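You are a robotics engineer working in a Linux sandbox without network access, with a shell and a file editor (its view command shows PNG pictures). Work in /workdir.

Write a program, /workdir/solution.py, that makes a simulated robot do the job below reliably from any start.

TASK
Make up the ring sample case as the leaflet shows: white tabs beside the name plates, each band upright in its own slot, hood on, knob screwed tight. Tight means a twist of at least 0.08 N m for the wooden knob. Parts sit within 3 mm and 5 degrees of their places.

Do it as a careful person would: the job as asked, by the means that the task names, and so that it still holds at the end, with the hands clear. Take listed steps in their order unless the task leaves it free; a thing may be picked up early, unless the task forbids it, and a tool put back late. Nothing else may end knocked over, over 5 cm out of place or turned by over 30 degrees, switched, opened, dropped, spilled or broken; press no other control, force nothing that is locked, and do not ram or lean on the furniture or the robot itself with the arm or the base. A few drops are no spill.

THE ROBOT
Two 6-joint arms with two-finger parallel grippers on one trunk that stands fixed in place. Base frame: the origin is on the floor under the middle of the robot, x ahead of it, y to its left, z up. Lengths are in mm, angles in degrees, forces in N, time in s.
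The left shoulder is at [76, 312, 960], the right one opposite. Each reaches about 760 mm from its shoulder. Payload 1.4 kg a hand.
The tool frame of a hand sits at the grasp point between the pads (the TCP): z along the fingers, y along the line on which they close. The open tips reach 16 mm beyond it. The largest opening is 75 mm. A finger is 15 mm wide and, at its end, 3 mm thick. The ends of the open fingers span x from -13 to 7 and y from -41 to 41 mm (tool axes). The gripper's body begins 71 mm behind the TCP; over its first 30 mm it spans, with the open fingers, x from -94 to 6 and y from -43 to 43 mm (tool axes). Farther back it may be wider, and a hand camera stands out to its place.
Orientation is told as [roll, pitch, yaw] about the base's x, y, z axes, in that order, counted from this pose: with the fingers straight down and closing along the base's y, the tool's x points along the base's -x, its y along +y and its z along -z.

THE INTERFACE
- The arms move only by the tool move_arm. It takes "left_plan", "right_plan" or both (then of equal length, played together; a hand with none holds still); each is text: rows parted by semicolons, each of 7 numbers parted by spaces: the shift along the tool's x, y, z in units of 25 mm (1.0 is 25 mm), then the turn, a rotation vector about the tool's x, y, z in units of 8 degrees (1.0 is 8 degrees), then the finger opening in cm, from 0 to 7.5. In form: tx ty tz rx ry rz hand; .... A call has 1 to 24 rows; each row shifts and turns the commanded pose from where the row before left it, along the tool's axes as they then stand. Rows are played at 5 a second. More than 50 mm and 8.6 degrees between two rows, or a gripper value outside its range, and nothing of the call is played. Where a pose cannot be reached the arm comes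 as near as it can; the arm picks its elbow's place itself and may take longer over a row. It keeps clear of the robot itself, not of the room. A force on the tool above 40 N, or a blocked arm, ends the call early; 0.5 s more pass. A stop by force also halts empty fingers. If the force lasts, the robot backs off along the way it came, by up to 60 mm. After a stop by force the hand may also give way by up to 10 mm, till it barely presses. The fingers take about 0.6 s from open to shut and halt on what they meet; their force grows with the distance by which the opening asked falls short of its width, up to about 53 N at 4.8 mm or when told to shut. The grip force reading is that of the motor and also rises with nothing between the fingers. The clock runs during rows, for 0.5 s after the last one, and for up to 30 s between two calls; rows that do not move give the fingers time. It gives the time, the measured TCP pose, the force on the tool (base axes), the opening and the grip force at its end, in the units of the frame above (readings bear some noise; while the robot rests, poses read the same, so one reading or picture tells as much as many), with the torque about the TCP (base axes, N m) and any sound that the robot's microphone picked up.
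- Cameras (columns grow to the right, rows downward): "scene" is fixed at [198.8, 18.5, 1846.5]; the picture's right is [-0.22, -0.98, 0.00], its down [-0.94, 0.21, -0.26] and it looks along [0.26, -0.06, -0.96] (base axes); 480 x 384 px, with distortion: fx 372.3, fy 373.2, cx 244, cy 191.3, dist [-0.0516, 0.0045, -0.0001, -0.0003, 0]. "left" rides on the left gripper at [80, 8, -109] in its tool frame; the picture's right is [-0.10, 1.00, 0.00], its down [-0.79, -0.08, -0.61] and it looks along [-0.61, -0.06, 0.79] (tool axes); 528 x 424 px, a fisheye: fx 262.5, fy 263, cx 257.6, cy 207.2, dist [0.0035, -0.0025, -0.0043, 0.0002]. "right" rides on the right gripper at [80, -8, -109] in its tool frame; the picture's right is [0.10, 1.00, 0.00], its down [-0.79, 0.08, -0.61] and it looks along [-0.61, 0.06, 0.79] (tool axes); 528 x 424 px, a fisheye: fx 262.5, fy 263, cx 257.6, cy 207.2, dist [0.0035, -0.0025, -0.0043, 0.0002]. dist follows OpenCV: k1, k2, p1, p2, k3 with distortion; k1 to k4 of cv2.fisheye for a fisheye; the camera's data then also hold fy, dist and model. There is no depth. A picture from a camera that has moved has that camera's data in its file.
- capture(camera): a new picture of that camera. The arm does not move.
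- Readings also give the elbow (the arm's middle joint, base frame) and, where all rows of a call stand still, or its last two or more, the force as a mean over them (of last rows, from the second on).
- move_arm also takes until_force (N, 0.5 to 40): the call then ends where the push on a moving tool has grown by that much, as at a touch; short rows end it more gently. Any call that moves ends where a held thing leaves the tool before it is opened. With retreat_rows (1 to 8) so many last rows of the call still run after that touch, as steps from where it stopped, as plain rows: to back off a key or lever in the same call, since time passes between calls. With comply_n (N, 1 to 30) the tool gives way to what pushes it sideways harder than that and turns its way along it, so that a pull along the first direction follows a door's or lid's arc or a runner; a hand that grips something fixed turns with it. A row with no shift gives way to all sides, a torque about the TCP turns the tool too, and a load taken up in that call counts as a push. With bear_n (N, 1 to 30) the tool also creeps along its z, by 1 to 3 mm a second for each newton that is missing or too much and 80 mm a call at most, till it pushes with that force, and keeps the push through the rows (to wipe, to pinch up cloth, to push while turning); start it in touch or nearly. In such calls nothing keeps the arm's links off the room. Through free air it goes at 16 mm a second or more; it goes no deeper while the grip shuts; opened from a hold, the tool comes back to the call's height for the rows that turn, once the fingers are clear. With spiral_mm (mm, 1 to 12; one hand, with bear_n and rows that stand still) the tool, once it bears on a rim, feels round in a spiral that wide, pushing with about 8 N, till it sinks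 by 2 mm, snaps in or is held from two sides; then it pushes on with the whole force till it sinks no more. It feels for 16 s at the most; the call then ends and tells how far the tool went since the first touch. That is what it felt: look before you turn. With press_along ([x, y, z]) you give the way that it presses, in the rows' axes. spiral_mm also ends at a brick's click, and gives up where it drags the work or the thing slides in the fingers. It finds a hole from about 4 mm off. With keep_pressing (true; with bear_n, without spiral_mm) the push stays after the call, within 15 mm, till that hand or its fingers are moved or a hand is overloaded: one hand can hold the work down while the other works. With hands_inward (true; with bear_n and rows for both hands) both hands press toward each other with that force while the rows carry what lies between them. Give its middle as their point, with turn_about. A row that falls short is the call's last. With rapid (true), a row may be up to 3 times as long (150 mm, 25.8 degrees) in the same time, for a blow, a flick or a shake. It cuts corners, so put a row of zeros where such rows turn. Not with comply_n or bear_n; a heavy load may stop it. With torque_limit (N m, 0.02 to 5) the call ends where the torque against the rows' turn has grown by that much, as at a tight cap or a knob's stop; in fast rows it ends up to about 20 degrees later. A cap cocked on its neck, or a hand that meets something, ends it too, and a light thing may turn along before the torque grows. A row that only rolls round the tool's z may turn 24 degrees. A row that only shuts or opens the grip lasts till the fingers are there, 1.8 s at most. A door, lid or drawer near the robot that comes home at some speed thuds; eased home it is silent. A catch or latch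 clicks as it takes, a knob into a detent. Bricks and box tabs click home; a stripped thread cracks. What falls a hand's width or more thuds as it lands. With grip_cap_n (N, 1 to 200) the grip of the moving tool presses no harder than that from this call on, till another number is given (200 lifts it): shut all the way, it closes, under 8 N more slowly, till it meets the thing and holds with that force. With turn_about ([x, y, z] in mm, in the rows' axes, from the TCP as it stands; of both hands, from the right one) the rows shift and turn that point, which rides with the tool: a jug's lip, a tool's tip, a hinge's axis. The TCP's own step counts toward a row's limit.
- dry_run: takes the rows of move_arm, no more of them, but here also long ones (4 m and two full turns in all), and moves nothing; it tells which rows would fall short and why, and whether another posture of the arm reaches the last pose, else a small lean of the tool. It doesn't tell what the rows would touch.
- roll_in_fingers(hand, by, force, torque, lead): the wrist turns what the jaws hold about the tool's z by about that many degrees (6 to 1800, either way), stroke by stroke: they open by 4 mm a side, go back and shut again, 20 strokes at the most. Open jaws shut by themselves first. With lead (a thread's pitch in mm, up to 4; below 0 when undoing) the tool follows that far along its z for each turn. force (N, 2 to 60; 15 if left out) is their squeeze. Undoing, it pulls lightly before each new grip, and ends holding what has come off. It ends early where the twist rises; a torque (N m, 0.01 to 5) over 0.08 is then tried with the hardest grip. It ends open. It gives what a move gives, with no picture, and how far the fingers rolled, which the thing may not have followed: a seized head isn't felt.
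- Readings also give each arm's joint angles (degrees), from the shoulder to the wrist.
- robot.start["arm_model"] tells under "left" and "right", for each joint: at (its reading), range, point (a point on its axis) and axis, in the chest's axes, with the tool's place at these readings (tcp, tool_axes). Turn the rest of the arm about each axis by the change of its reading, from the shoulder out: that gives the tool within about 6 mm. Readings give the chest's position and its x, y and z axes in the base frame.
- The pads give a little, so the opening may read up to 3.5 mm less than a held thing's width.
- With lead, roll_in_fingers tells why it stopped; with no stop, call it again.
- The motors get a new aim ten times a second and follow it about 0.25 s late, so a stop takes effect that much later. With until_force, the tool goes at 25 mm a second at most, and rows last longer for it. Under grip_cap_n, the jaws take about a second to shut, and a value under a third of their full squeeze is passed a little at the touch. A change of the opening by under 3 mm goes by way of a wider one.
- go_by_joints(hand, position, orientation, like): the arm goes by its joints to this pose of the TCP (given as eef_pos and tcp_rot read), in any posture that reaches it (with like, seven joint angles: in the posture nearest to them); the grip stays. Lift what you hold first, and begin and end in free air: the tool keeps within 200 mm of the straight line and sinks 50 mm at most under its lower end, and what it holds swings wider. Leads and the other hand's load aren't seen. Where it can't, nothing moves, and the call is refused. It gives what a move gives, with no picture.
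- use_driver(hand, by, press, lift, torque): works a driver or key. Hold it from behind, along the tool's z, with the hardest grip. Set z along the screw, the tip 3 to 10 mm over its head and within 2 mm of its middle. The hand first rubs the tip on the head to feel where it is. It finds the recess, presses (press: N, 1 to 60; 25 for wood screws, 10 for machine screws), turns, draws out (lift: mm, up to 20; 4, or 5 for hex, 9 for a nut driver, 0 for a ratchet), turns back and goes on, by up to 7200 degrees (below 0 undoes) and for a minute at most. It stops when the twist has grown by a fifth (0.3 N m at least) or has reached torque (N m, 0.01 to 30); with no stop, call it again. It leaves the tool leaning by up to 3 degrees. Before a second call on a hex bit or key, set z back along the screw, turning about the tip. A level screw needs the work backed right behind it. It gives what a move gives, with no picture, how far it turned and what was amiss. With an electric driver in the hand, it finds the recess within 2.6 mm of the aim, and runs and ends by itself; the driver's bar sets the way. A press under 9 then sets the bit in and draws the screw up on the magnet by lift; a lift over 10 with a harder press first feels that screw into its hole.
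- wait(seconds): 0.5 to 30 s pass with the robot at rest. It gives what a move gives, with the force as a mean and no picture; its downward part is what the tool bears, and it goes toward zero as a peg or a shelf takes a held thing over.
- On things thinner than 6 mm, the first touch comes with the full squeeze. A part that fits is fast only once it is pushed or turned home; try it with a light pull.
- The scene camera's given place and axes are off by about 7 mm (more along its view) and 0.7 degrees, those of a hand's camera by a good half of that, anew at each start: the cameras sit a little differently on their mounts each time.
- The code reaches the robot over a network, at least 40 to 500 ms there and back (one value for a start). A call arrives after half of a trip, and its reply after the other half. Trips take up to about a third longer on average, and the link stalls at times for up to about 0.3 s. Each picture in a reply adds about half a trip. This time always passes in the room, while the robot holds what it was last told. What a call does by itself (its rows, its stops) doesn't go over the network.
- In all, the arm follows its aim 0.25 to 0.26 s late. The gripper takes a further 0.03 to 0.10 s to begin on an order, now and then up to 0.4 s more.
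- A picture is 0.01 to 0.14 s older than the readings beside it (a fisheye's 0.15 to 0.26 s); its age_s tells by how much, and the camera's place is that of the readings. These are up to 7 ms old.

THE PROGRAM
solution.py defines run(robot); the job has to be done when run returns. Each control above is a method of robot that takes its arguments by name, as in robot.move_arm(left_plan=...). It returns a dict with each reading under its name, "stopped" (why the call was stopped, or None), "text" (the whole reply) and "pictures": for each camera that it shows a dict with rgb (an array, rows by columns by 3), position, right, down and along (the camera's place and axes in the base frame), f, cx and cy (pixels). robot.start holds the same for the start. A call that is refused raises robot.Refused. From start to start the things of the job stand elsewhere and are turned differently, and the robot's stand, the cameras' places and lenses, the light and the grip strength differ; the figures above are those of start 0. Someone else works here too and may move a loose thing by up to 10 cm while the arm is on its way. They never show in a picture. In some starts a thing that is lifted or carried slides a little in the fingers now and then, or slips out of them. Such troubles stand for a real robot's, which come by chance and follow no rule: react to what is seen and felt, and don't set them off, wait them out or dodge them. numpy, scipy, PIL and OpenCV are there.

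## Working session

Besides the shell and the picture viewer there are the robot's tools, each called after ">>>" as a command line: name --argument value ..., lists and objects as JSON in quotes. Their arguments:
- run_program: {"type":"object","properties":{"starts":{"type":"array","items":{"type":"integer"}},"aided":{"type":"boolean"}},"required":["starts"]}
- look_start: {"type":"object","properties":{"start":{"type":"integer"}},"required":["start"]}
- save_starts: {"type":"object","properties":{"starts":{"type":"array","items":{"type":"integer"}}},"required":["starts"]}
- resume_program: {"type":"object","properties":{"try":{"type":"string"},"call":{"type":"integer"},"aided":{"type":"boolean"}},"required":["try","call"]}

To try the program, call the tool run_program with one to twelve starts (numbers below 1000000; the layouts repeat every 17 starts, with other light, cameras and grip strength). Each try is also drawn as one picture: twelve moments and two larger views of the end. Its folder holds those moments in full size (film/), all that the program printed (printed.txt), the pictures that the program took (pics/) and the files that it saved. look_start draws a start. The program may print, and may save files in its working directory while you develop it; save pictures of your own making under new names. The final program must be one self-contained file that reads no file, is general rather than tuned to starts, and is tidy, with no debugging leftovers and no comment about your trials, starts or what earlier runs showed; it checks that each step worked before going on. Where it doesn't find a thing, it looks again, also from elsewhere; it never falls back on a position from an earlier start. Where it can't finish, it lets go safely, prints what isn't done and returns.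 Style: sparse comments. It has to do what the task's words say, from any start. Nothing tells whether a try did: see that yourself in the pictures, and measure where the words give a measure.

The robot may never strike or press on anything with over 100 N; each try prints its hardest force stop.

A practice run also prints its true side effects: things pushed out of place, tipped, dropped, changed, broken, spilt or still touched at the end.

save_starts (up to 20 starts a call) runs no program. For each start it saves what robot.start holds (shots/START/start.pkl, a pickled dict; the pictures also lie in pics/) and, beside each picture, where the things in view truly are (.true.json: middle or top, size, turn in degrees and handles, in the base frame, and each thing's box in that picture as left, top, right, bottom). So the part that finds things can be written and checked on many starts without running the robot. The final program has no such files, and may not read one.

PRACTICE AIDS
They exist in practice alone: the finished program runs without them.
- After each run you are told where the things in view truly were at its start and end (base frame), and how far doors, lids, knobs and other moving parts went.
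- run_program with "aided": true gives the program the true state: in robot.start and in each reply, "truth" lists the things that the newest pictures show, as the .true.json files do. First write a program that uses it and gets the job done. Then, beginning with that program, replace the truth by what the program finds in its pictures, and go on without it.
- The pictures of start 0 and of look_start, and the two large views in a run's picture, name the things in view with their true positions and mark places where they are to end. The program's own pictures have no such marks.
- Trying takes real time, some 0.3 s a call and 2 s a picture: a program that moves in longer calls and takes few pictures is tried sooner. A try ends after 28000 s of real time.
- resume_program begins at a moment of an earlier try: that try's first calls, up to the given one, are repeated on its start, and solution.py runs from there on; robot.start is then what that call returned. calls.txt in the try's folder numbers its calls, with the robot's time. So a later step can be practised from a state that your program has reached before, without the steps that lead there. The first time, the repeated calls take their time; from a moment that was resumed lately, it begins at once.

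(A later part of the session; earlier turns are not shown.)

```bash
cd /workdir; cat src/kin.py src/cam.py src/grip.py src/parts.py
```

```text
from collections import namedtuple
from contextlib import suppress
from functools import cache, cached_property

import cv2
import numpy as np
from scipy import ndimage, optimize
from scipy.spatial import ConvexHull
from scipy.spatial.transform import Rotation


# ---------------------------------------------------------------- geometry

def rot(axis, degrees):
    axis = np.asarray(axis, float)
    return cv2.Rodrigues(axis / np.linalg.norm(axis) * np.radians(degrees))[0]


def rx(a):
    c, s = np.cos(np.radians(a)), np.sin(np.radians(a))
    return np.array([[1, 0, 0], [0, c, -s], [0, s, c]])


def ry(a):
    c, s = np.cos(np.radians(a)), np.sin(np.radians(a))
    return np.array([[c, 0, s], [0, 1, 0], [-s, 0, c]])


def rz(a):
    c, s = np.cos(np.radians(a)), np.sin(np.radians(a))
    return np.array([[c, -s, 0], [s, c, 0], [0, 0, 1]])


def pose(p=(0, 0, 0), R=None):
    T = np.eye(4)
    T[:3, 3] = p
    if R is not None:
        T[:3, :3] = R
    return T


def inv(T):
    return pose(-T[:3, :3].T @ T[:3, 3], T[:3, :3].T)


def apply(T, points):
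    return np.asarray(points, float) @ T[:3, :3].T + T[:3, 3]


def carried(poses, points):
    return points @ np.swapaxes(poses[..., :3, :3], -1, -2) + poses[..., None, :3, 3]


def rotvec(R):
    return Rotation.from_matrix(R).as_rotvec(degrees=True)


def from_rotvec(v):
    return cv2.Rodrigues(np.radians(np.asarray(v, float)))[0]


def first(items):
    return items[0]


def wrap(a):
    return (a + 180.0) % 360.0 - 180.0


def heading(T):
    return np.degrees(np.arctan2(T[1, 0], T[0, 0]))


def shifted(T, d):
    return pose(T[:3, 3] + d, T[:3, :3])


def raised(T, height):
    return shifted(T, [0, 0, height])


def about(point, R):
    return pose(point - R @ point, R)


DOWN = np.diag([-1.0, 1.0, -1.0])
UP = np.array([0.0, 0.0, 1.0])


def from_rpy(rpy):
    return rz(rpy[2]) @ ry(rpy[1]) @ rx(rpy[0]) @ DOWN


def to_rpy(R):
    return Rotation.from_matrix(R @ DOWN).as_euler("xyz", degrees=True)


# -------------------------------------------------------------- kinematics
# Joint vectors here have the same sense on both arms: slew, shoulder, elbow,
# wrist pitch, wrist lean, wrist roll.

SHOULDER = {"left": np.array([60.0, 300.0, 960.0]), "right": np.array([60.0, -300.0, 960.0])}
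JOINT_SIGN = {"left": np.array([-1, 1, 1, 1, 1, 1]), "right": np.array([1, 1, 1, 1, -1, -1])}
JOINT_ZERO = np.array([0, 0, 0, 0, 90, 0])
Q_MIN = np.array([-140.0, -80, 15, -85, -85, -116])
Q_MAX = np.array([140.0, 115, 170, 85, 85, 116])
UPPER_ARM, FOREARM, WRIST, STRETCH = 264.0, float(np.hypot(245, 60)), 74.0, 510.0
FOREARM_BEND = float(np.degrees(np.arctan2(60, 245)))
WRIST_TO_TCP = np.array([-44.0, 0.0, -166.3])


def chain(side, q):
    """Tool pose, and a point on the axis and the axis of each joint."""
    R0 = rz(q[0])
    p1 = SHOULDER[side] + 20 * R0[:, 0]
    p2 = p1 + UPPER_ARM * (R0 @ ry(q[1]))[:, 2]
    p3 = p2 + FOREARM * (R0 @ ry(q[1] + q[2] - FOREARM_BEND))[:, 2]
    R3 = R0 @ ry(q[1] + q[2] + q[3] - 180)
    p4 = p3 - WRIST * R3[:, 2]
    R5 = R3 @ rx(q[4]) @ rz(q[5])
    points = np.array([SHOULDER[side], p1, p2, p3, p4, p4])
    axes = np.array([UP, R0[:, 1], R0[:, 1], R0[:, 1], R3[:, 0], R5[:, 2]])
    return pose(p4 + R5 @ WRIST_TO_TCP, R5 @ DOWN), points, axes


def forward(side, q):
    return chain(side, q)[0]


def inverse(side, T):
    """Elbow-up joint vectors of tool poses, and about how many degrees of outward lean each lacks."""
    R5 = T[..., :3, :3] @ DOWN
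    x, y, z = np.moveaxis(T[..., :3, 3] - R5 @ WRIST_TO_TCP - SHOULDER[side], -1, 0)
    slew = np.arctan2(y, x)
    c, s = np.cos(slew)[..., None], np.sin(slew)[..., None]
    ahead, across = c * R5[..., 0, :] + s * R5[..., 1, :], c * R5[..., 1, :] - s * R5[..., 0, :]
    pitch, roll = np.arctan2(ahead[..., 2], R5[..., 2, 2]), np.arctan2(across[..., 0], across[..., 1])
    r, h = np.hypot(x, y) - 20 + WRIST * np.sin(pitch), z + WRIST * np.cos(pitch)
    bend = np.arccos(np.clip((r * r + h * h - UPPER_ARM ** 2 - FOREARM ** 2) / (2 * UPPER_ARM * FOREARM), -1, 0.99))
    shoulder = np.arctan2(r, h) - np.arctan2(FOREARM * np.sin(bend), UPPER_ARM + FOREARM * np.cos(bend))
    elbow = bend + np.radians(FOREARM_BEND)
    q = np.degrees(np.stack([slew, shoulder, elbow, pitch + np.pi - shoulder - elbow,
                             np.arcsin(np.clip(-across[..., 2], -1, 1)), roll], -1))
    return q, np.maximum((np.hypot(r, h) - STRETCH) / 4.4, (q[..., 3] - Q_MAX[3]) / 2)


# ---------------------------------------------------------------- pictures

class Picture:
    """One camera frame with its lens model; `reported` is the camera pose that came with it."""

    def __init__(self, data):
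        self.rgb = np.asarray(data["rgb"], np.float32)
        self.height, self.width = self.rgb.shape[:2]
        self.focal = np.array([data["f"], data.get("fy", data["f"])], float)
        self.centre = np.array([data["cx"], data["cy"]], float)
        self.dist = np.append(np.asarray(data.get("dist", []), float), np.zeros(5))
        self.fisheye = data.get("model") == "fisheye"
        u, _, vt = np.linalg.svd(np.array([data["right"], data["down"], data["along"]], float).T)
        self.reported = pose(data["position"], u @ vt)
        self.usable = np.zeros((self.height, self.width), np.uint8)
        self.usable[3:-3, 3:-3] = 1
        if self.fisheye:
            v, u = np.indices(self.usable.shape)
            self.usable[np.hypot(u - self.centre[0], v - self.centre[1]) > 1.02 * self.focal[0]] = 0

    def _radial(self, r):
        k, r2 = self.dist, r * r
        if self.fisheye:
            return 1 + r2 * (k[0] + r2 * (k[1] + r2 * (k[2] + r2 * k[3])))
        return 1 + r2 * (k[0] + r2 * k[1])

    def project(self, P):
        """Pixels of points given in the camera's frame."""
        P = np.asarray(P, float)
        side = np.maximum(np.hypot(P[..., 0], P[..., 1]), 1e-9)
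        angle = np.arctan2(side, P[..., 2])
        r = angle if self.fisheye else np.tan(np.minimum(angle, 1.4))
        r = r * self._radial(np.minimum(r, 1.6))
        return P[..., :2] * (r / side)[..., None] * self.focal + self.centre

    def rays(self, pixels):
        xy = (np.asarray(pixels, float) - self.centre) / self.focal
        seen = np.maximum(np.linalg.norm(xy, axis=-1), 1e-9)
        r = seen
        for _ in range(5):
            r = seen / self._radial(np.minimum(r, 1.6))
        angle = r if self.fisheye else np.arctan(r)
        return np.concatenate([xy * (np.sin(angle) / seen)[..., None], np.cos(angle)[..., None]], -1)

    def sample(self, pixels, image=None, how=cv2.INTER_LINEAR):
        image = self.rgb if image is None else image
        pixels = np.asarray(pixels, np.float32)
        flat = pixels.reshape(-1, 2)
        grid = np.pad(flat, ((0, 512 - len(flat) % 512), (0, 0))).reshape(-1, 512, 2)
        values = cv2.remap(image, grid, None, how, borderMode=cv2.BORDER_REPLICATE)
        return values.reshape((-1,) + image.shape[2:])[:len(flat)].reshape(pixels.shape[:-1] + image.shape[2:])

    def sees(self, pixels):
        return self.sample(pixels, self.usable, cv2.INTER_NEAREST) > 0

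    def profiles(self, pixels, normals, reach):
        """Colours across edges, at half-pixel steps up to `reach` pixels to either side."""
        steps = np.arange(-2 * reach, 2 * reach + 1) / 2.0
        along = normals[:, ::-1] * [1, -1]
        grid = pixels[:, None, None] + steps[:, None, None] * normals[:, None, None] \
            + np.array([-1.2, 0, 1.2])[:, None] * along[:, None, None]
        return steps, self.sample(grid, how=cv2.INTER_CUBIC).mean(2)


def peaks(steps, response, count):
    """Offsets and heights of the strongest local maxima in each row."""
    a, b, c = response[:, :-2], response[:, 1:-1], response[:, 2:]
    height = np.where((b > a) & (b >= c), b, 0)
    best = np.argsort(-height, axis=1)[:, :count]
    a, b, c, height = (np.take_along_axis(v, best, 1) for v in (a, b, c, height))
    fine = np.clip(0.5 * (a - c) / np.minimum(a - 2 * b + c, -1e-6), -0.5, 0.5)
    return steps[best + 1] + fine * (steps[1] - steps[0]), height


def slope(profile, blur=1.4):
    return 2 * ndimage.gaussian_filter1d(profile, blur, axis=1, order=1, mode="nearest")


def twist(x):
    return pose(x[:3], from_rotvec(x[3:]))


def edge_geometry(picture, P, tangents):
    """Pixels and unit normals of edge points, and the normal's pixel shift per mm of the point."""
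    pixels = picture.project(P)
    J = np.stack([picture.project(P + 0.05 * e) - pixels for e in np.eye(3)], -1) / 0.05
    t = np.einsum("nij,nj->ni", J, tangents)
    normals = t[:, ::-1] * [1, -1] / np.maximum(np.linalg.norm(t, axis=1), 1e-9)[:, None]
    return pixels, normals, np.einsum("ni,nij->nj", normals, J)


# ----------------------------------------------------------------- gripper
# Outline of a finger as its camera sees it: tool x, distance from the pad, tool z.

FINGER_OUTLINE = np.array([[-48.65, 2.16, -33.53], [-17.1, -0.03, 1.02], [-3, -0.03, 16.81], [7.89, -0.03, 12.55],
                           [7.89, 1.75, 12.55], [8.41, 6.31, -14.62], [7.79, 22.47, -51.63]])
PAD_OUTLINE = np.array([[-48.7, 0, -33.5], [-17, 0, 1], [-9, 0, 16.8], [4, 0, 16.8], [7.5, 0, 8], [8, 0, -15]])
TIP = 16.8
CAMERA_MOUNT = {"left": pose([80, 8, -110], from_rotvec([-28.42, -31.35, 91.79])),
                "right": pose([80, -8, -110], from_rotvec([-30.54, -27.70, 81.13]))}


def finger_edges(gap, outline=FINGER_OUTLINE):
    points, tangents = [], []
    for side in (1, -1):
        corners = (outline + [0, gap / 2, 0]) * [1, side, 1]
        for k, count in enumerate((11, 4, 2, 1, 6, 13)):
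            if k > 2 or gap > 28:
                t = (np.arange(count)[:, None] + 1) / (count + 1)
                points.append(corners[k] + t * (corners[k + 1] - corners[k]))
                tangents.append(np.tile(side * (corners[k + 1] - corners[k]), (count, 1)))
    return np.vstack(points), np.vstack(tangents)


def finger_matches(picture, mount, reach, outline=FINGER_OUTLINE):
    points, tangents = finger_edges(picture.gap, outline)
    P = apply(inv(mount), points)
    pixels, normals, J = edge_geometry(picture, P, tangents @ mount[:3, :3])
    steps, profile = picture.profiles(pixels, normals, reach)
    green = profile[..., 1]
    dark = np.median(picture.sample(pixels - 6 * normals)[:, 1])
    from_finger = np.roll(green, 4, axis=1) < 1.6 * dark + 10
    offset, height = peaks(steps, slope(green) * (0.1 + from_finger), 1)
    near = np.abs(steps - offset) < 1.3
    offset, height = peaks(steps, np.where(near, slope(green), -1.0), 1)
    return pixels, normals, np.hstack([J, np.radians(np.cross(P, J))]), offset[:, 0], height[:, 0]


def find_mount(side, pictures):
    """Where the camera sits on the hand, from the fingers' outline in its pictures."""
    mount = CAMERA_MOUNT[side]
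    for span, step, width in ((9, 1.5, 3.0), (2, 0.5, 1.5)):
        line = np.arange(-span, span + 0.1, step)
        shifts = np.stack(np.meshgrid(line, line, 2 * line), -1).reshape(-1, 3)
        score = 0
        for picture in pictures:
            points, tangents = finger_edges(picture.gap)
            P = apply(inv(mount), points)
            normals = edge_geometry(picture, P, tangents @ mount[:3, :3])[1]
            pixels = picture.project(P - shifts[:, None])
            green = np.log(picture.rgb[..., 1] + 10)
            inside = picture.sample(pixels - width * normals, green)
            contrast = picture.sample(pixels + width * normals, green) - inside
            score = score + np.clip(contrast, -0.3, 0.6).sum(1)
        mount = mount @ pose(shifts[np.argmax(score)])
    stiffness = np.diag(1 / np.array([3, 3, 7, 0.25, 0.25, 0.25]) ** 2)
    for scale in (2, 1, 0.5, 0.4, 0.4):
        away = inv(CAMERA_MOUNT[side]) @ mount
        H, g = stiffness.copy(), -stiffness @ np.append(away[:3, 3], rotvec(away[:3, :3]))
        for picture in pictures:
            _, _, J, offset, height = finger_matches(picture, mount, 5)
            weight = 2 * (height > 3) / (1 + (offset / scale) ** 2) ** 2
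            H += J.T @ (J * weight[:, None])
            g -= J.T @ (offset * weight)
        mount = mount @ twist(np.linalg.solve(H, g))
    return mount


def corners(lo, hi):
    return np.array([[x, y, z] for x in (lo[0], hi[0]) for y in (lo[1], hi[1]) for z in (lo[2], hi[2])], float)


def mask_gripper(picture, mount):
    finger = np.vstack([FINGER_OUTLINE, [[8, 29, -62], [8, 29, -76], [8, 1, -76], [-90, 2, -62], [-90, 29, -62]]])
    parts = [(finger + [0, picture.gap / 2, 0]) * [1, side, 1] for side in (1, -1)]
    parts += [corners((-94, y, -130), (8, y + 16, -57)) for y in range(-48, 48, 16)]
    mask = np.zeros_like(picture.usable)
    for part in parts:
        pixels = np.round(picture.project(apply(inv(mount), part))).astype(np.int32)
        cv2.fillConvexPoly(mask, cv2.convexHull(pixels), 1)
    picture.usable[cv2.dilate(mask, np.ones((5, 5), np.uint8)) > 0] = 0


# ------------------------------------------------------------------- parts
# A part's frame has z up as the part stands in the case, and y across its thin side.
# The case's x runs from the plate slots along the pockets.

ROWS = {"white": 47.5, "yellow": 0.0, "rose": -47.5}
VELVET = {"white": "green", "yellow": "red", "rose": "blue"}
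BAND_WIDTH = {"wide": 8.0, "medium": 5.5, "narrow": 3.0}
BAND_SLOT = {"wide": 40.0, "medium": 0.0, "narrow": -40.0}
POCKET_X, PLATE_X, FLOOR, DECK, COLLAR, THREAD = 19.3, -65.55, 12.0, 20.0, 48.5, 6.0
RACK_SLOTS = [(x, y) for x in (-58, 0, 58) for y in (-42, 0, 42)]
STRIP_SLOTS = (-48, 0, 48)

CASE = Shape(Block((-90, -75, FLOOR), (90, 75, DECK), "deck",
                   [(POCKET_X - 61.2, POCKET_X + 61.2, y - 16, y + 16, FLOOR, "walnut", "deck") for y in ROWS.values()]
                   + [(PLATE_X - 15.7, PLATE_X + 15.7, y - 2.6, y + 2.6, FLOOR, "slot", "slot") for y in ROWS.values()]),
             Block((-100, -86, 0), (100, 86, FLOOR), "walnut"))
RACK = Shape(Block((-82, -56, 0), (82, 56, 14), "rack"))
STRIP = Shape(Block((-72, -16, 0), (72, 16, 14), "strip"))
HOOD = Shape(Block((-93, -78, 0), (93, 78, 45.3), "glass"), Round([(10, 46.5), (10, COLLAR)], "brass"),
             Round([(3, COLLAR), (3, 57)], "brass"))
KNOB = Shape(Round([(8, 8), (13, 11.5), (13, 21.3), (12.2, 23), (10.3, 24)], "knob"), Round([(7.8, 0), (7.8, 8)], "knob"))


def bar_shape(colour):
    slots = [(BAND_SLOT[size] - width / 2 - 0.5, BAND_SLOT[size] + width / 2 + 0.5, -11.2, 11.2, 10, "hollow", "hollow")
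             for size, width in BAND_WIDTH.items()]
    return Shape(Block((-60, -15, 0), (60, 15, 20), colour, [(-58.3, -47.8, -11.3, 11.3, 19.99, "tab", "tab")] + slots))


def plate_shape(metal):
    return Shape(Block((-15, -2, 0), (15, 2, 28), metal))


def band_shape(metal, width):
    return Shape(Round([(9.8, -width / 2), (10.5, -width / 5), (10.5, width / 5), (9.8, width / 2)], metal, rx(90)), bore=8.6)


Grip = namedtuple("Grip", "tool width margin cost edgewise")


class Kind:
    """How one kind of part is handled.

    twins: the turns that leave the part as it is; rim: how deep it enters its seat; lean: the tilt that it
    bears on the way in; force: the squeeze.
    """

    def __init__(self, grips, twins, rim, lean, force):
        self.grips, self.twins = grips, np.array([pose(R=R) for R in twins])
        self.tools, self.widths, _, self.costs, self.edgewise = (np.array(column) for column in zip(*grips))
        self.rim, self.lean, self.force = rim, lean, force


def grips(point, beyond, width, frames, pitches, cost=0.0):
    """Grips whose tips pass the point by about `beyond`, closing along the y of one of the frames."""
    return [Grip(pose(point, frame @ ry(pitch) @ DOWN) @ pose([-0.5, 0, beyond - short - TIP]), width, 24, cost + short, False)
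            for frame in frames for pitch in pitches for short in (0, 2, 4)]


def shallow_grips(point, depth, width, frames, pitches, cost=0.0, margin=24, edgewise=False):
    """Grips whose tips dip by `depth` below the point, down the z of a frame, with the part that dips centred on it."""
    outline = np.vstack([np.linspace(a, b, 30) for a, b in zip(PAD_OUTLINE, PAD_OUTLINE[1:])])
    result = []
    for pitch in pitches:
        x, _, z = ry(pitch) @ DOWN @ outline.T
        dipped = x[z < z.min() + depth]
        tool = pose([-(dipped.min() + dipped.max()) / 2, 0, -z.min() - depth], ry(pitch) @ DOWN)
        result += [Grip(pose(point, frame) @ tool, width, margin, cost, edgewise) for frame in frames]
    return result


def edgewise_grips(point, width, thickness, frames):
    """Grips from edge to edge, for the part standing and for it lying flat. The pitches span a quarter turn, to stand it up."""
    return [grip for stance, depth in ((rx(0), 2), (rx(90), thickness / 2))
            for grip in shallow_grips(point, depth, width, [stance @ R for R in frames], range(-53, 38, 10), 90, 20, True)]


ACROSS, LENGTHWISE, PITCHES = (rz(0), rz(180)), (rz(90), rz(270)), range(-50, 41, 5)
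BAR_KIND = Kind([grip for x in (-40, -20, 0, 20, 40) for grip in grips([x, 0, 10], 0, 30, ACROSS, PITCHES, x * x / 150)]
                + shallow_grips([52.25, 0, 20], 7, 15.5, LENGTHWISE, PITCHES, 120, 5.5), [rz(0)], 8, 4, 25)
PLATE_KIND = Kind(grips([0, 0, 14], 1, 4, [rz(0)], PITCHES) + edgewise_grips([0, 0, 15], 30, 4, LENGTHWISE), ACROSS, 8, 10, 20)
HOOD_KIND = Kind(shallow_grips([0, 0, COLLAR + 5], 4.3, 6, [rz(a) for a in range(0, 360, 15)], range(-40, 21, 5)), ACROSS, 8, 2, 200)
KNOB_KIND = Kind(grips([0, 0, 16.5], 8, 26, [rz(0)], range(-180, 180, 5)), [rz(a) for a in range(0, 360, 10)], 2.5, 2, 14)


def band_kind(width):
    return Kind(grips([0, 0, 0], 0.5, width, [rz(0)], [0]) + edgewise_grips([0, 0, 0], 21, width, [rz(90)]),
                [frame @ ry(a) for frame in ACROSS for a in range(0, 360, 6)], 9.5, 13, 15)
```

```bash
cd /workdir; cat src/shapes.py src/world.py
```

```text
# ------------------------------------------------------- colours and shapes
# Colours hold for pictures that are balanced on the table's colour.

TABLE = 740.0
COLOURS = {"table": (100, 122, 96), "deck": (180, 150, 94), "walnut": (76, 62, 43), "slot": (56, 44, 26),
           "green": (24, 85, 53), "red": (110, 25, 33), "blue": (24, 38, 95), "tab": (205, 205, 182),
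           "hollow": (8, 10, 10), "rack": (55, 59, 55), "strip": (128, 99, 58), "rose": (195, 130, 95),
           "yellow": (165, 132, 38), "white": (160, 163, 150), "knob": (80, 63, 45), "brass": (165, 136, 52)}
PAINT = {name: k for k, name in enumerate([*COLOURS, "glass"])}
VEILED = PAINT["glass"]
PALETTE = np.array([*COLOURS.values(), *([66, 77, 71] + 0.385 * np.array(list(COLOURS.values())))])
SHINY = [PAINT[metal] for metal in ("rose", "yellow", "white")]
SIDE_SHADE = 0.55
HAZE, THROUGH_GLASS = np.array([66.0, 74, 68]), 0.12


def tint(rgb):
    return (rgb - rgb.mean(-1, keepdims=True)) / (rgb.sum(-1, keepdims=True) + 20)


class Block:
    """A box with pockets (x0, x1, y0, y1, floor height, floor colour, wall colour) in its top."""

    def __init__(self, lo, hi, colour, pockets=()):
        self.lo, self.hi = np.array(lo, float), np.array(hi, float)
        self.colour, self.pockets = colour, pockets
        self.vertices = corners(lo, hi)

        def loop(x0, x1, y0, y1, z):
            c = [(x0, y0, z), (x1, y0, z), (x1, y1, z), (x0, y1, z)]
            return [(c[k], c[(k + 1) % 4]) for k in range(4)]

        top, foot = (loop(lo[0], hi[0], lo[1], hi[1], z) for z in (hi[2], lo[2]))
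        rims = [s for pocket in pockets for s in loop(*pocket[:4], hi[2])]
        segments = np.array(top + rims + foot + [(a[0], b[0]) for a, b in zip(top, foot)], float)
        counts = [max(1, round(np.linalg.norm(b - a) ** 0.7 / 1.3) - 1) for a, b in segments]
        t = np.concatenate([(np.arange(n) + 1) / (n + 1) for n in counts])
        index = np.repeat(np.arange(len(segments)), counts)
        tangents = (segments[:, 1] - segments[:, 0])[index]
        self._edges = segments[index, 0] + t[:, None] * tangents, tangents, index

    def edges(self, eye):
        """Points on the edges, their directions and the number of the edge that each lies on."""
        return self._edges

    def cast(self, origin, rays):
        """Distance, colour index and shading of where each ray meets the block."""
        a, b = (self.lo - origin) / rays, (self.hi - origin) / rays
        enter = np.minimum(a, b)
        distance = enter.max(1)
        distance[(distance > np.maximum(a, b).min(1)) | (distance < 0)] = np.inf
        level = enter.argmax(1) == 2
        paint = np.full(len(rays), PAINT[self.colour])
        on_top = np.flatnonzero(level & np.isfinite(distance) & (rays[:, 2] < 0))
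        x, y = (origin[:2] + distance[on_top, None] * rays[on_top, :2]).T
        for x0, x1, y0, y1, floor, floor_colour, wall_colour in self.pockets:
            k = on_top[(x > x0) & (x < x1) & (y > y0) & (y < y1)]
            leave = np.maximum(([x0, y0, floor] - origin) / rays[k], ([x1, y1, self.hi[2]] - origin) / rays[k])
            distance[k], level[k] = leave.min(1), leave.argmin(1) == 2
            paint[k] = np.where(level[k], PAINT[floor_colour], PAINT[wall_colour])
        return distance, paint, np.where(level, 1.0, SIDE_SHADE)


class Round:
    """A convex turned solid, given by (radius, height) pairs."""

    def __init__(self, profile, colour, turned=np.eye(3)):
        angles = np.radians(np.arange(0, 360, 10))
        self.vertices = np.array([[r * np.cos(a), r * np.sin(a), z] for r, z in profile for a in angles]) @ turned.T
        self.colour, self.lo, self.hi = colour, self.vertices.min(0), self.vertices.max(0)
        self.hull = ConvexHull(self.vertices)
        self.planes = np.unique(self.hull.equations.round(6), axis=0)

    def edges(self, eye):
        front = self.hull.equations @ np.append(eye, 1) > 0
        face, k = np.nonzero(front[:, None] & ~front[self.hull.neighbors])
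        a, b = (self.vertices[self.hull.simplices[face, (k + j) % 3]] for j in (1, 2))
        return (a + b) / 2, b - a, (a + b > self.lo + self.hi) @ [1, 2, 4]

    def cast(self, origin, rays):
        rate = rays @ self.planes[:, :3].T
        t = -(self.planes @ np.append(origin, 1)) / rate
        distance = np.where(rate < 0, t, 0).max(1)
        distance[distance > np.where(rate > 0, t, np.inf).min(1)] = np.inf
        return distance, np.full(len(rays), PAINT[self.colour]), np.full(len(rays), 0.85)


class Shape:
    def __init__(self, *solids, bore=0.0):
        self.solids, self.bore = solids, bore
        self.vertices = np.vstack([solid.vertices for solid in solids])
        self.lo, self.hi = self.vertices.min(0), self.vertices.max(0)
        self.middle, self.radius = (self.lo + self.hi) / 2, np.linalg.norm(self.hi - self.lo) / 2
        self.colour = solids[0].colour
        self.lattice = np.stack(np.meshgrid(*np.linspace(self.lo, self.hi, 6).T), -1).reshape(-1, 3)


def cast(scene, rays, through_glass=True):
    """Distance, colour index and colour along rays, for (shape, pose in the camera's frame) pairs."""
    distance, pane = np.full((2, len(rays)), np.inf)
    paint, shade = np.zeros(len(rays), int), np.ones(len(rays))
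    for shape, T in scene:
        middle = apply(T, shape.middle)
        near = np.flatnonzero(middle @ middle - (rays @ middle) ** 2 < shape.radius ** 2)
        if not len(near):
            continue
        origin, local = inv(T)[:3, 3], rays[near] @ T[:3, :3] + 1e-12
        for solid in shape.solids:
            if solid.colour != "glass":
                d, p, s = solid.cast(origin, local)
                nearer = d < distance[near]
                k = near[nearer]
                distance[k], paint[k], shade[k] = d[nearer], p[nearer], s[nearer]
            elif not through_glass:
                pane[near] = solid.cast(origin, local)[0]
    k = pane < distance
    distance[k], paint[k], shade[k] = pane[k], paint[k] + VEILED, 1
    return distance, paint, PALETTE[paint] * shade[:, None]


def table_gain(picture, camera):
    """The factors on the picture's channels that give the table its standard colour, if it shows."""
    x, y = np.meshgrid(np.arange(200, 720, 8.0), np.arange(-480, 560, 8.0))
    pixels = picture.project(apply(inv(camera), np.stack([x, y, 0 * x + TABLE], -1).reshape(-1, 3)))
    colours = picture.sample(pixels[picture.sees(pixels)])
    r, g, b = np.log(colours + 1).T
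    like = (g - r > 0.04) & (g - r < 0.55) & (g - b > 0.02) & (g - b < 0.6) & (2 * g - r - b > 0.27) & (g > 3.4)
    if like.sum() < 30:
        return None
    colours = colours[like]
    return PALETTE[0] / np.median(colours[colours[:, 1] >= np.percentile(colours[:, 1], 35)], 0)


class Matches:
    """Edge points of one solid with the places where the picture may show each of them."""

    def __init__(self, picture, solid, T, scene, reach):
        points, tangents, segment = solid.edges(inv(T)[:3, 3])
        P = apply(T, points)
        pixels, normals, _ = edge_geometry(picture, P, tangents @ T[:3, :3].T)
        k = np.flatnonzero(picture.sees(pixels + 2 * normals) & picture.sees(pixels - 2 * normals))
        length = np.linalg.norm(P[k], axis=1)
        k = k[cast(scene, P[k] / length[:, None])[0] > length - 1.0]
        if solid.colour == "glass":
            eye = inv(T)[:3, 3]
            outer = (points[k] < solid.lo + 0.1) & (eye < solid.lo) | (points[k] > solid.hi - 0.1) & (eye > solid.hi)
            k = k[outer.any(1) & (tangents[k, 2] == 0)]
            self.offsets, self.quality = self._brass_lines(*picture.profiles(pixels[k], normals[k], reach + 1))
            self.trust = np.ones(len(k))
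        else:
            beside = pixels[k] + np.array([-2.4, -0.4, 0.4, 2.4])[:, None, None] * normals[k]
            _, paint, colour = cast(scene, picture.rays(beside.reshape(-1, 2)))
            paint, colour = paint.reshape(4, len(k)), colour.reshape(4, len(k), 3)
            step = colour[2] - colour[1]
            size = np.linalg.norm(step, axis=1)
            crowding = np.maximum(*(((colour[j + 1] - colour[j]) * step).sum(1) for j in (0, 2)))
            keep = (size > 30) & (crowding < 0.4 * size ** 2)
            k, paint, colour = k[keep], paint[1:3, keep], colour[1:3, keep]
            crease = paint[0] == paint[1]
            plain = crease | (paint == PAINT["hollow"]).any(0)
            veiled = cast(scene, picture.rays(pixels[k]), through_glass=False)[1] >= VEILED
            self.offsets, self.quality = self._steps(*picture.profiles(pixels[k], normals[k], reach + 1), colour, plain, veiled)
            self.trust = np.where(crease, 0.4, 1.0)
        self.picture, self.points, self.normals, self.pixels = picture, points[k], normals[k], pixels[k]
        self.variance = 0.3 + 0.06 * np.bincount(segment[k])[segment[k]]

    @staticmethod
    def _brass_lines(steps, profile):
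        ridge = -4 * ndimage.gaussian_filter1d(profile[..., 0] - profile[..., 2], 1.8, axis=1, order=2, mode="nearest")
        offsets, height = peaks(steps, ridge, 3)
        return offsets, np.clip(height / 6, 0, 1) ** 2

    @staticmethod
    def _steps(steps, profile, colour, plain, veiled):
        """Edges like the expected step; where the tint should change, a shadow's edge does not count."""
        clear_turn = (np.linalg.norm(tint(colour[1]) - tint(colour[0]), axis=1) > 0.05) | (colour == PALETTE[0]).all(2).any(0)
        colour = np.where(veiled[:, None], HAZE + THROUGH_GLASS * colour, colour)
        step, turn = colour[1] - colour[0], tint(colour[1]) - tint(colour[0])
        size, turn_size = np.linalg.norm(step, axis=1)[:, None], np.linalg.norm(turn, axis=1)[:, None]
        change = slope(profile)
        strength = np.linalg.norm(change, axis=2)
        aligned = np.clip(2.5 * np.einsum("nsc,nc->ns", change, step / size) / (strength + 1e-6) - 0.7, 0, 1)
        tinted = np.einsum("nsc,nc->ns", slope(tint(profile), 2.4), turn / (turn_size ** 2 + 1e-9))
        tinted = np.clip(9 * tinted - 0.35, 0, 1)
        gate = np.where((clear_turn & ~plain)[:, None], tinted * (0.7 + 0.3 * aligned), aligned)
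        offsets, height = peaks(steps, strength, 6)
        gate = np.take_along_axis(gate, np.round(2 * (offsets - steps[0])).astype(int), 1)
        return offsets, gate * np.clip(height / (0.08 * size + np.where(veiled, 0.7, 3)[:, None]), 0, 1) ** 2

    def residuals(self, T, scale):
        """Pixel misses, their weights, the points in the camera's frame and the misses' gradients."""
        P = apply(T, self.points)
        across = (self.picture.project(P + 0.05 * np.eye(4, 3)[:, None]) - self.pixels) * self.normals
        across = across.sum(2)
        miss = self.offsets - across[3][:, None]
        weight = self.quality / (1 + (miss / scale) ** 2) ** 2
        best = np.arange(len(P)), weight.argmax(1)
        return miss[best], weight[best] * self.trust, P, (across[:3] - across[3]).T / 0.05


# ------------------------------------------------------------- world model

def adjoint(T):
    """Turns a small twist in the frame T into one in the base frame."""
    R = T[:3, :3]
    return np.block([[R, np.radians(np.cross(T[:3, 3], R.T).T)], [np.zeros((3, 3)), R]])


def planar(shift, turn):
    return np.array([shift, shift, 0, 0, 0, turn], float)


class Body:
    """A thing whose pose is estimated relative to what carries it: the table, another body or a hand."""

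    def __init__(self, world, name, shape):
        self.world, self.name, self.shape = world, name, shape
        self.block = world.add(np.zeros(6))
        self.parent = self.rest = self.last = None
        world.bodies.append(self)

    def put(self, parent, rest, sigma):
        self.parent, self.rest = parent, rest
        self.world.fade(self.block, 0, sigma)

    def forget(self):
        self.last = self.pose if self.known else self.last
        self.parent = self.rest = None

    def loosen(self, sigma):
        self.world.P[self.block, self.block] += np.diag(np.square(sigma))

    @property
    def known(self):
        return self.rest is not None and (self.parent is None or self.parent.known)

    @property
    def carriers(self):
        """The body itself and the bodies under it, down to the one on the table."""
        return [self] + (self.parent.carriers if isinstance(self.parent, Body) else [])

    @property
    def load(self):
        """The body itself and all that it carries, each with its pose in the body's frame."""
        return [(self, np.eye(4))] + [(rider, other.local @ T) for other in self.world.bodies if other.parent is self
                                      for rider, T in other.load]

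    @property
    def local(self):
        return self.rest @ twist(self.world.x[self.block])

    @property
    def pose(self):
        return self.parent.pose @ self.local if self.parent else self.local

    @property
    def middle(self):
        return apply(self.pose, self.shape.middle)

    def sensitivity(self):
        S = self.parent.sensitivity() if self.parent else np.zeros((6, len(self.world.x)))
        S[:, self.block] = adjoint(self.pose)
        return S


class World:
    """A Kalman filter over the arms' calibration and the poses of all things, fed by edges in pictures."""

    def __init__(self):
        self.x, self.P = np.zeros(0), np.zeros((0, 0))
        self.bodies = []

    def add(self, sigma):
        block = slice(len(self.x), len(self.x) + len(sigma))
        self.x, self.P = np.pad(self.x, (0, len(sigma))), np.pad(self.P, (0, len(sigma)))
        self.fade(block, 0, sigma)
        return block

    def fade(self, block, keep, sigma):
        self.x[block] *= keep
        self.P.T[:, block] *= keep
        self.P[:, block] *= keep
        self.P[block, block] += np.diag((1 - np.square(keep)) * np.square(sigma))

    def scene(self, camera, without=()):
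        return [(body.shape, inv(camera) @ body.pose) for body in self.bodies if body.known and body not in without]

    def _solve(self, prior, H, g):
        P = np.linalg.solve(np.eye(len(prior)) + self.P @ H, self.P)
        self.x = prior + P @ (g + H @ (self.x - prior))
        return (P + P.T) / 2

    def _offset(self, arm, body):
        """The gradient of the body's twist in the camera's frame."""
        return adjoint(inv(arm.camera)) @ (body.sensitivity() - arm.sensitivity())

    def spread(self, arm, body):
        """The angle, in radians, by which the body's outline may be off as the camera sees it."""
        G, middle = self._offset(arm, body), apply(inv(arm.camera), body.middle)
        swing = np.cross(middle, G[:3].T + np.radians(np.cross(G[3:].T, middle))).T / (middle @ middle)
        G = np.vstack([swing, np.radians(G[3:]) * 0.7 * body.shape.radius / np.linalg.norm(middle)])
        return np.sqrt(np.linalg.eigvalsh(G @ self.P @ G.T)[-1])

    def sighted(self, arm, body, T):
        """Take in that the body appears at T; false if the uncertainty is too small to explain that."""
        point = apply(T, body.shape.middle)
        ray, S = point - arm.camera[:3, 3], body.sensitivity() - arm.sensitivity()
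        shift = S[:3] + np.radians(np.cross(S[3:].T, point)).T
        G = np.vstack([shift[:2] - np.outer(ray[:2] / ray[2], shift[2]), S[5]])
        miss = np.append((point - body.middle)[:2], rotvec(T[:3, :3] @ body.pose[:3, :3].T)[2])
        weight = np.linalg.inv(G @ self.P @ G.T + np.diag([16, 16, 25]))
        if miss @ weight @ miss > 14:
            return False
        gain = self.P @ G.T @ weight
        self.x, self.P = self.x + gain @ miss, self.P - gain @ G @ self.P
        return True

    def tie(self, arm, body):
        """Let a body that was placed by an arm's pictures share that arm's errors."""
        A = np.eye(len(self.x))
        A[body.block] += np.linalg.solve(adjoint(body.pose), arm.sensitivity())
        self.P = A @ self.P @ A.T

    def save(self):
        return self.x.copy(), self.P.copy(), [(body.parent, body.rest) for body in self.bodies]

    def restore(self, saved):
        self.x, self.P = saved[0].copy(), saved[1].copy()
        for body, place in zip(self.bodies, saved[2]):
            body.parent, body.rest = place

    def fit(self, arm, picture, bodies):
        """Bring the bodies' edges onto the picture's; tells for each how well it fits, if enough of it shows."""
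        prior = self.x.copy()
        widest = {body: np.clip(2.5 * picture.focal[0] * self.spread(arm, body) + 3, 5, 22) for body in bodies}
        for share in (1, 0.55, 0.3, 0) if max(widest.values()) > 10 else (1, 0.5, 0):
            camera = arm.camera
            scene = self.scene(camera)
            reach = {body: max(3, round(share * widest[body])) for body in bodies}
            matches = {body: [Matches(picture, solid, inv(camera) @ body.pose, scene, reach[body])
                              for solid in body.shape.solids] for body in bodies}
            offsets = {body: self._offset(arm, body) for body in bodies}
            for tightness in (0.8, 0.55, 0.4, 0.3):
                H, g, camera = np.zeros_like(self.P), np.zeros_like(self.x), arm.camera
                for body in bodies:
                    T, G, scale = inv(camera) @ body.pose, offsets[body], tightness * reach[body]
                    for match in matches[body]:
                        miss, weight, P, J = match.residuals(T, scale)
                        J = np.hstack([J, np.radians(np.cross(P, J))])
                        weighted = J.T * weight / (match.variance * max(1, scale))
                        H += G.T @ (weighted @ J) @ G
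                        g += G.T @ (weighted @ miss)
                covariance = self._solve(prior, H, g)
        self.P = covariance
        return {body: self._agreement(matches[body], inv(arm.camera) @ body.pose) for body in bodies
                if sum(len(match.points) for match in matches[body]) > 5 + 0.3 * body.shape.radius}

    @staticmethod
    def _agreement(matches, T):
        """The share of edge points that found their edge, along the direction in which it is least."""
        found, sought = 1.2 * np.eye(2), 2 * np.eye(2)
        for match in matches:
            _, weight, _, J = match.residuals(T, 1.5)
            J = J[:, :2] / np.linalg.norm(J[:, :2], axis=1, keepdims=True)
            found += J.T * weight @ J
            sought += J.T * match.trust @ J
        return np.linalg.eigvals(np.linalg.solve(sought, found)).real.min()
```

```bash
cd /workdir; cat src/arm.py src/find.py
```

```text
# -------------------------------------------------------------------- arms

BACKLASH = np.array([0.18, 0.08, 0.02, 0.05, 0.09, 0.06])
SLACK = np.array([0.6, 0.6, 0.6, 0.15, 0.15, 0.1])
WOBBLE = np.array([0.12, 0.06, 0.04, 0.06, 0.06, 0.06])
JOINT_GAIN = np.array([0, 0.011, 0.006, -0.008, -0.005, 0])
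MID_POSTURE = np.array([0, 45, 80, 55, 0, 0])
STIFFNESS = np.array([1.4, 1.4, 1.4, 0.175, 0.175, 0.175])
REST_SHARE = np.array([0.6, 0.3, 0.3, 0.4, 0.4, 0.4])
PULSE_SCATTER = np.array([0.15, 0.1, 0.12, 0.08, 0.06, 0.06])
WRIST_DELAY = np.array([0, 0, 0, 0.6, 0.6, 0.6])
JOINT_SETS = np.array([[k >> j & 1 for j in range(6)] for k in range(1, 64)], float)


class Mishap(Exception):
    """A step went wrong in a way that another try may put right."""


class Unable(Exception):
    """The job cannot be finished."""


def jacobian(side, q):
    T, points, axes = chain(side, q)
    return np.vstack([np.radians(np.cross(axes, T[:3, 3] - points).T), axes.T])


def difference(A, B):
    """Shift and turn, in base axes, that lead from B to A."""
    return np.append(A[:3, 3] - B[:3, 3], rotvec(A[:3, :3] @ B[:3, :3].T))


def friction(side, q):
    """The middle and the half width of the band by which a joint's aim may lead without moving it."""
    T, points, axes = chain(side, q)
    centres = np.vstack([(points[1:4] + points[2:5]) / 2, points[4], apply(T, [-35, 0, -100])])
    weights = np.outer([1.4, 1.0, 0.5, 0.4, 0.7], [0, 0, -9.81e-3])
    load = np.array([np.cross(centres - points[j], weights)[max(j - 1, 0):].sum(0) @ axes[j] for j in range(6)])
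    return load * [0, -0.02, -0.055, 0, -0.5, 0], [0.25, 0.1, 0.1, 0.5, 0.6, 0.55] + abs(load) * [0, 0.125, 0.15, 0.6, 0.6, 0]


class Arm:
    """One arm: its readings, the estimate of its true pose, and moves that allow for its joints' friction."""

    known = True

    def __init__(self, robot, world, side):
        self.robot, self.world, self.side = robot, world, side
        self.offsets = world.add([1.5, 0.8, 0.8, 2, 2.5, 2.5])
        self.gains = world.add([0.003, 0.005, 0.005, 0.005, 0.005, 0.001])
        self.base = world.add([3, 3, 2, 0.25, 0.25, 0])
        self.flange = world.add([1.5, 1.5, 1.5, 0.4, 0.4, 0.4])
        self.slack = world.add(SLACK)
        self.wobble = world.add(WOBBLE)
        self.mount = CAMERA_MOUNT[side]
        self.gain = np.ones(3)
        self.q, self.lag, self.stiction = None, np.zeros(6), np.zeros((3, 6))
        self.read(robot.start)
        self.aim, self.opening = self.q.copy(), 75.0
        self.held, self.held_width = None, 0.0

    def read(self, reply):
        joints = (np.delete(reply[self.side + "_joint angles"], 2) - JOINT_ZERO) * JOINT_SIGN[self.side]
        tool = pose(reply[self.side + "_eef_pos"], from_rpy(reply[self.side + "_tcp_rot"]))
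        J = jacobian(self.side, joints)
        noise = np.diag([9, 9, 9, 1.5, 1.5, 1.5])
        q = joints + J.T @ np.linalg.solve(J @ J.T + noise, difference(tool, forward(self.side, joints)))
        if self.q is not None:
            moved, strain = np.abs(q - self.q), q - self.aim
            floating = np.clip(self.lag - (q - self.q), -BACKLASH, BACKLASH) * np.where(moved > 0.1, 0.5, 1)
            self.lag = np.where(np.abs(strain) > 0.07, BACKLASH * np.sign(strain), floating)
            self.world.fade(self.slack, 0.97 * np.exp(-moved.sum() / 60), SLACK)
            self.world.fade(self.wobble, 0.9 * np.exp(-(moved / 0.2) ** 2), WOBBLE)
        self.q, self.reply, self.gap = q, reply, reply[self.side + "_finger_gap"]

    def _frames(self):
        x = self.world.x
        base = pose(SHOULDER[self.side]) @ twist(x[self.base]) @ pose(-SHOULDER[self.side])
        return base, twist(x[self.flange] + x[self.slack]), x[self.offsets], JOINT_GAIN + x[self.gains]

    def pose_at(self, q):
        base, flange, offsets, gains = self._frames()
        return base @ forward(self.side, q + offsets + gains * (q - MID_POSTURE)) @ flange

    def solve(self, T):
        base, flange, offsets, gains = self._frames()
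        q, lean = inverse(self.side, inv(base) @ T @ inv(flange))
        return (q - offsets + gains * MID_POSTURE) / (1 + gains), lean

    def within_reach(self, T, pivot=None):
        """The pose, leaned outward about the pivot or the fingertips as far as the arm's length demands."""
        pivot = apply(T, [0, 0, TIP]) if pivot is None else pivot
        axis, angle = np.cross(pivot - SHOULDER[self.side], UP), 0
        for _ in range(25):
            leaned = about(pivot, rot(axis, angle)) @ T
            last, angle = angle, np.clip(angle + 0.7 * self.solve(leaned)[1], 0, 55)
            if abs(angle - last) < 0.01:
                break
        return leaned

    def joints_for(self, T):
        return np.clip(self.solve(self.within_reach(T))[0], Q_MIN, Q_MAX)

    @property
    def links(self):
        return self.q + self.lag + self.world.x[self.wobble]

    @property
    def pose(self):
        return self.pose_at(self.links)

    @property
    def camera(self):
        return self.pose @ self.mount

    def bearing(self, point):
        x, y, _ = point - SHOULDER[self.side]
        return np.degrees(np.arctan2(y, x))

    def sensitivity(self):
        S = np.zeros((6, len(self.world.x)))
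        _, points, axes = chain(self.side, self.q + self.world.x[self.offsets])
        S[:, self.offsets] = S[:, self.wobble] = np.vstack([np.radians(np.cross(points, axes).T), axes.T])
        S[:, self.gains] = S[:, self.offsets] * (self.q - MID_POSTURE)
        S[:, self.base] = adjoint(pose(SHOULDER[self.side]))
        S[:, self.flange] = S[:, self.slack] = adjoint(self.pose)
        return S

    def capture(self):
        picture = Picture(self.robot.capture(camera=self.side)["pictures"][self.side])
        picture.gap = self.gap
        return picture

    def prepare(self, picture):
        mask_gripper(picture, self.mount)
        gain = table_gain(picture, self.camera)
        self.gain = self.gain if gain is None else gain
        picture.rgb = picture.rgb * self.gain.astype(np.float32)
        return picture

    def rows(self, aims):
        poses = [forward(self.side, aim) for aim in [self.aim] + aims]
        steps = [inv(a) @ b for a, b in zip(poses, poses[1:])]
        rows = [(*step[:3, 3] / 25, *rotvec(step[:3, :3]) / 8, self.opening / 10) for step in steps]
        return {self.side + "_plan": ";".join(" ".join("%.5f" % value for value in row) for row in rows)}

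    def clears_body(self, T):
        """Ask the robot whether the hand can come down to a pose without meeting the robot itself."""
        aims = [*np.linspace(self.aim, self.joints_for(shifted(T, [120, 0, 100])), 6)[1:]]
        aims += [self.joints_for(raised(T, height)) for height in (36, 18, 0)]
        text = self.robot.dry_run(**self.rows(aims))["text"]
        return "robot's body" not in text or not any(row in text.split("(")[0] for row in "678")

    def play(self, aims, **options):
        """Send joint aims as rows; false if the robot ended them early."""
        aims = [aim for a, b in zip([self.aim] + aims, aims) for aim in self.between(a, b, 49)]
        for k in range(0, len(aims), 24):
            rows, self.aim = self.rows(aims[k:k + 24]), aims[k:k + 24][-1]
            self.read(self.robot.move_arm(**rows, **options))
            ended = self.reply["stopped"] or "out of reach" in self.reply["text"] or "bear_n" in options
            if ended:
                self.aim = self.q + friction(self.side, self.q)[0]
                self.resync()
            if self.held and self.gap < 0.4 * self.held_width:
                part, self.held = self.held, None
                part.forget()
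                raise Mishap("the %s slipped out of the fingers" % part.name)
            if ended:
                return False
        return True

    def resync(self):
        """Rows are relative and the robot's aim creeps away from ours; this sets it anew."""
        T = forward(self.side, self.aim)
        try:
            self.read(self.robot.go_by_joints(hand=self.side, position=T[:3, 3].tolist(), like=self.reply[self.side + "_joint angles"],
                                              orientation=to_rpy(T[:3, :3]).tolist()))
        except self.robot.Refused:
            pass

    def between(self, start, end, stride=40.0):
        """Joint aims from start to end, at most `stride` mm and a row's turn apart."""
        count = 1
        while True:
            aims = [start + (end - start) * k / count for k in range(count + 1)]
            poses = [forward(self.side, aim) for aim in aims]
            steps = np.array([difference(a, b) for a, b in zip(poses, poses[1:])])
            worst = max(np.linalg.norm(steps[:, :3], axis=1).max() / stride, np.linalg.norm(steps[:, 3:], axis=1).max() / 8.4)
            if worst <= 1:
                return aims[1:]
            count = max(count + 1, int(count * worst))

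    def leading(self, posture, sense, share=1.0):
        """The aim that leads the joints through their backlash and a share of their friction band."""
        middle, band = friction(self.side, posture)
        return posture + middle + sense * (BACKLASH + share * band)

    def drive(self, postures, stride=40.0, push=0.0, **options):
        """Go through the postures, bearing down with `push` N more than the arm's own weight needs."""
        aims, q = [], self.links
        for posture in postures:
            sense = np.clip((posture - q) / 0.08, -1, 1)
            bearing = -push * np.degrees(jacobian(self.side, posture)[2]) / 1000 / STIFFNESS
            start = self.leading(q, sense)
            aims += ([] if aims else [start]) + self.between(start, self.leading(posture, sense) + bearing, stride)
            q = posture
        aims[1:-1] = [aim + WRIST_DELAY * (following - aim) for aim, following in zip(aims[1:], aims[2:])]
        return self.play(aims + aims[-1:] * 3 + ([] if push else [self.leading(q, sense, REST_SHARE)]), **options)

    def glide(self, target, step=8.0, **options):
        """Go straight to a pose nearby."""
        start, move = self.pose, difference(self.within_reach(target), self.pose)
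        count = int(max(np.linalg.norm(move[:3]) / step, np.linalg.norm(move[3:]) / 5)) + 1
        poses = [pose(start[:3, 3] + t * move[:3], from_rotvec(t * move[3:]) @ start[:3, :3])
                 for t in np.arange(1, count + 1) / count]
        return self.drive([self.joints_for(T) for T in poses], **options)

    def rise(self, height):
        target = raised(self.pose, height)
        for _ in range(3):
            self.glide(target)
            if self.pose[2, 3] > target[2, 3] - 6:
                break
            self.resync()

    def pressing(self, force):
        return {"bear_n": force, "press_along": (-self.pose[2, :3]).tolist()}

    def relax(self):
        self.play([self.q + friction(self.side, self.q)[0]])

    def nudge(self, step):
        """Turn joints by fractions of a degree, with one short pulse that just overcomes their friction."""
        start, band = self.links, friction(self.side, self.q)[1]
        sense = (np.sign(step) * (np.abs(step) > 0.02)).astype(int)
        kick = sense * (0.1 + self.stiction[sense, range(6)]) + step / 0.55
        peak = np.where(sense, self.leading(start, sense, 1.45) + kick, self.aim)
        before, after = (np.where(sense, self.leading(q, sense, REST_SHARE), self.aim) for q in (start, start + step))
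        done = self.play([before, peak, after])
        short = sense * (start + step - self.links)
        self.stiction[sense, range(6)] += 0.8 * short + 0.08 * (short > 0.75 * np.abs(step))
        self.stiction = np.clip(self.stiction, -0.6 * band - 0.2, 0.5 * band + 0.3)
        return done

    def settle(self, target, tolerance, tries=8):
        """Trim the tool's pose till its miss, in the target's axes, is within the tolerances."""
        target = self.within_reach(target)
        axes = np.kron(np.eye(2), target[:3, :3].T) / np.array(tolerance, float)[:, None]
        for _ in range(tries):
            miss = axes @ difference(target, self.pose)
            if np.abs(miss).max() < 1:
                return True
            J = (axes @ jacobian(self.side, self.q)) * JOINT_SETS[:, None]
            effect = np.sum(J ** 2, axis=1)
            H = J.transpose(0, 2, 1) @ J + (0.004 * effect + 0.02)[:, None] * np.eye(6)
            steps = np.linalg.solve(H, (miss @ J)[..., None])[..., 0]
            step = steps[np.argmin(effect @ PULSE_SCATTER ** 2 - np.sum(steps * (miss @ J), axis=1))]
            if not (self.nudge(step) if np.abs(step).max() < 1 else self.drive([self.links + step], stride=10)):
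                return False
        return np.abs(axes @ difference(target, self.pose)).max() < 2

    def fingers(self, opening, **options):
        self.opening = opening
        return self.play([self.aim] * 2, **options)


# ---------------------------------------------------------- finding things

def likeness(rgb, standard):
    """How much colours look like the standard ones, from 0 to 1."""
    hue = tint(standard)
    strength = np.linalg.norm(hue, axis=-1)
    off = tint(rgb) - hue
    along = np.sum(off * hue, -1) / strength
    across = np.sum(off ** 2, -1) - along ** 2
    light = np.log((rgb.sum(-1) + 20) / (standard.sum(-1) + 20)) + 0.25
    distance = (along / (0.01 + 0.3 * strength)) ** 2 + across / (0.009 + 0.11 * strength) ** 2 + (light / 0.65) ** 2
    return 1 / (1 + distance ** 2)


def search(picture, camera, scene, load, stances, span):
    """The best match, as (score, pose), of a body and its load in one of the stances moved level by up to `span` mm."""
    shape = load[0][0].shape
    step = np.clip(shape.radius / 20, 1.5, 4.0)
    half, play = int(shape.radius / step + 7), int(4 + shape.radius / 7)
    count = int(span / step) + half + 2 * play
    x, y = np.meshgrid(*[step * np.arange(-count, count + 1)] * 2, indexing="ij")
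    cells = apply(stances[0], shape.middle) + np.stack([x, y, 0 * x], -1)
    rays = apply(inv(camera), cells)
    rays /= np.linalg.norm(rays, axis=2, keepdims=True)
    pixels = picture.project(rays)
    rgb, seen = picture.sample(pixels, cv2.GaussianBlur(picture.rgb, (0, 0), 0.9)), picture.sees(pixels)
    known = cast(scene, rays.reshape(-1, 3), through_glass=False)[1].reshape(x.shape)
    explained = likeness(rgb, PALETTE[known])

    @cache
    def evidence(paint):
        like = likeness(rgb, PALETTE[paint]) * (known == 0) if paint else explained
        return np.float32((1.7 * like - 0.7) * seen)

    def pattern(T, i, j):
        window = rays[i - half:i + half + 1, j - half:j + half + 1].reshape(-1, 3)
        return cast([(body.shape, inv(camera) @ T @ local) for body, local in load], window, False)[1].reshape(2 * half + 1, -1)

    def match(T, i, j):
        T = shifted(T, (cells[i, j] - apply(T, shape.middle)) * [1, 1, 0])
        paint = pattern(T, i, j)
        away = ndimage.distance_transform_cdt(paint == 0)
        border = ndimage.maximum_filter(paint, 2) != ndimage.minimum_filter(paint, 2)
        paint[(away == 1) | (away > 3) | np.isin(paint % VEILED, SHINY + [PAINT["hollow"]]) | border & (len(load) > 1)] = -1
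        score, total, reach = np.zeros((2 * play + 1,) * 2), 1e-6, half + play
        for k, cover in zip(*np.unique(paint[paint >= 0], return_counts=True)):
            around = evidence(k)[i - reach:i + reach + 1, j - reach:j + reach + 1]
            score = score + cv2.matchTemplate(around, np.float32(paint == k), cv2.TM_CCORR) * cover ** -0.65
            total += cover ** 0.35
        di, dj = np.array(np.unravel_index(score.argmax(), score.shape)) - play
        return score.max() / total, shifted(T, [step * di, step * dj, 0]), i + di, j + dj

    cover = np.bincount(pattern(stances[0], count, count).ravel(), minlength=2)[1:]
    own = np.max([evidence(k + 1) for k in np.flatnonzero(cover >= 0.2 * cover.max())], 0) - 0.5 * ~seen
    size = np.sqrt(np.prod(np.sort(shape.hi - shape.lo)[1:])) / step / 3
    blobs = ndimage.gaussian_filter(own, size) - 0.7 * ndimage.gaussian_filter(own, 2.2 * size)
    blobs[np.hypot(x, y) > span] = -np.inf
    tops = np.argwhere(np.isfinite(blobs) & (blobs == ndimage.maximum_filter(blobs, 8)))
    tops = tops[np.argsort(-blobs[tuple(tops.T)])[:3]]
    found = sorted((match(T, i, j) for i, j in tops for T in stances), key=first)[-3:]
    return max((match(*place) for _, *place in found), key=first)[:2]


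def colours_on(picture, scene, shape, T, colour):
    """The picture's colours where a shape, posed in the camera's frame, should show the given one."""
    pixels = picture.project(apply(T, shape.vertices))
    lo, hi = np.clip(pixels.min(0), 0, None), np.clip(pixels.max(0), 0, [picture.width, picture.height])
    grid = np.stack(np.meshgrid(*(np.arange(a, b) for a, b in zip(lo, hi))), -1).reshape(-1, 2)
    grid = grid[picture.sees(grid)]
    rays = picture.rays(grid)
    distance, paint, _ = cast([(shape, T)], rays)
    k = np.flatnonzero(paint == PAINT[colour])
    return picture.sample(grid[k[cast(scene, rays[k])[0] > distance[k] - 0.5]])
```

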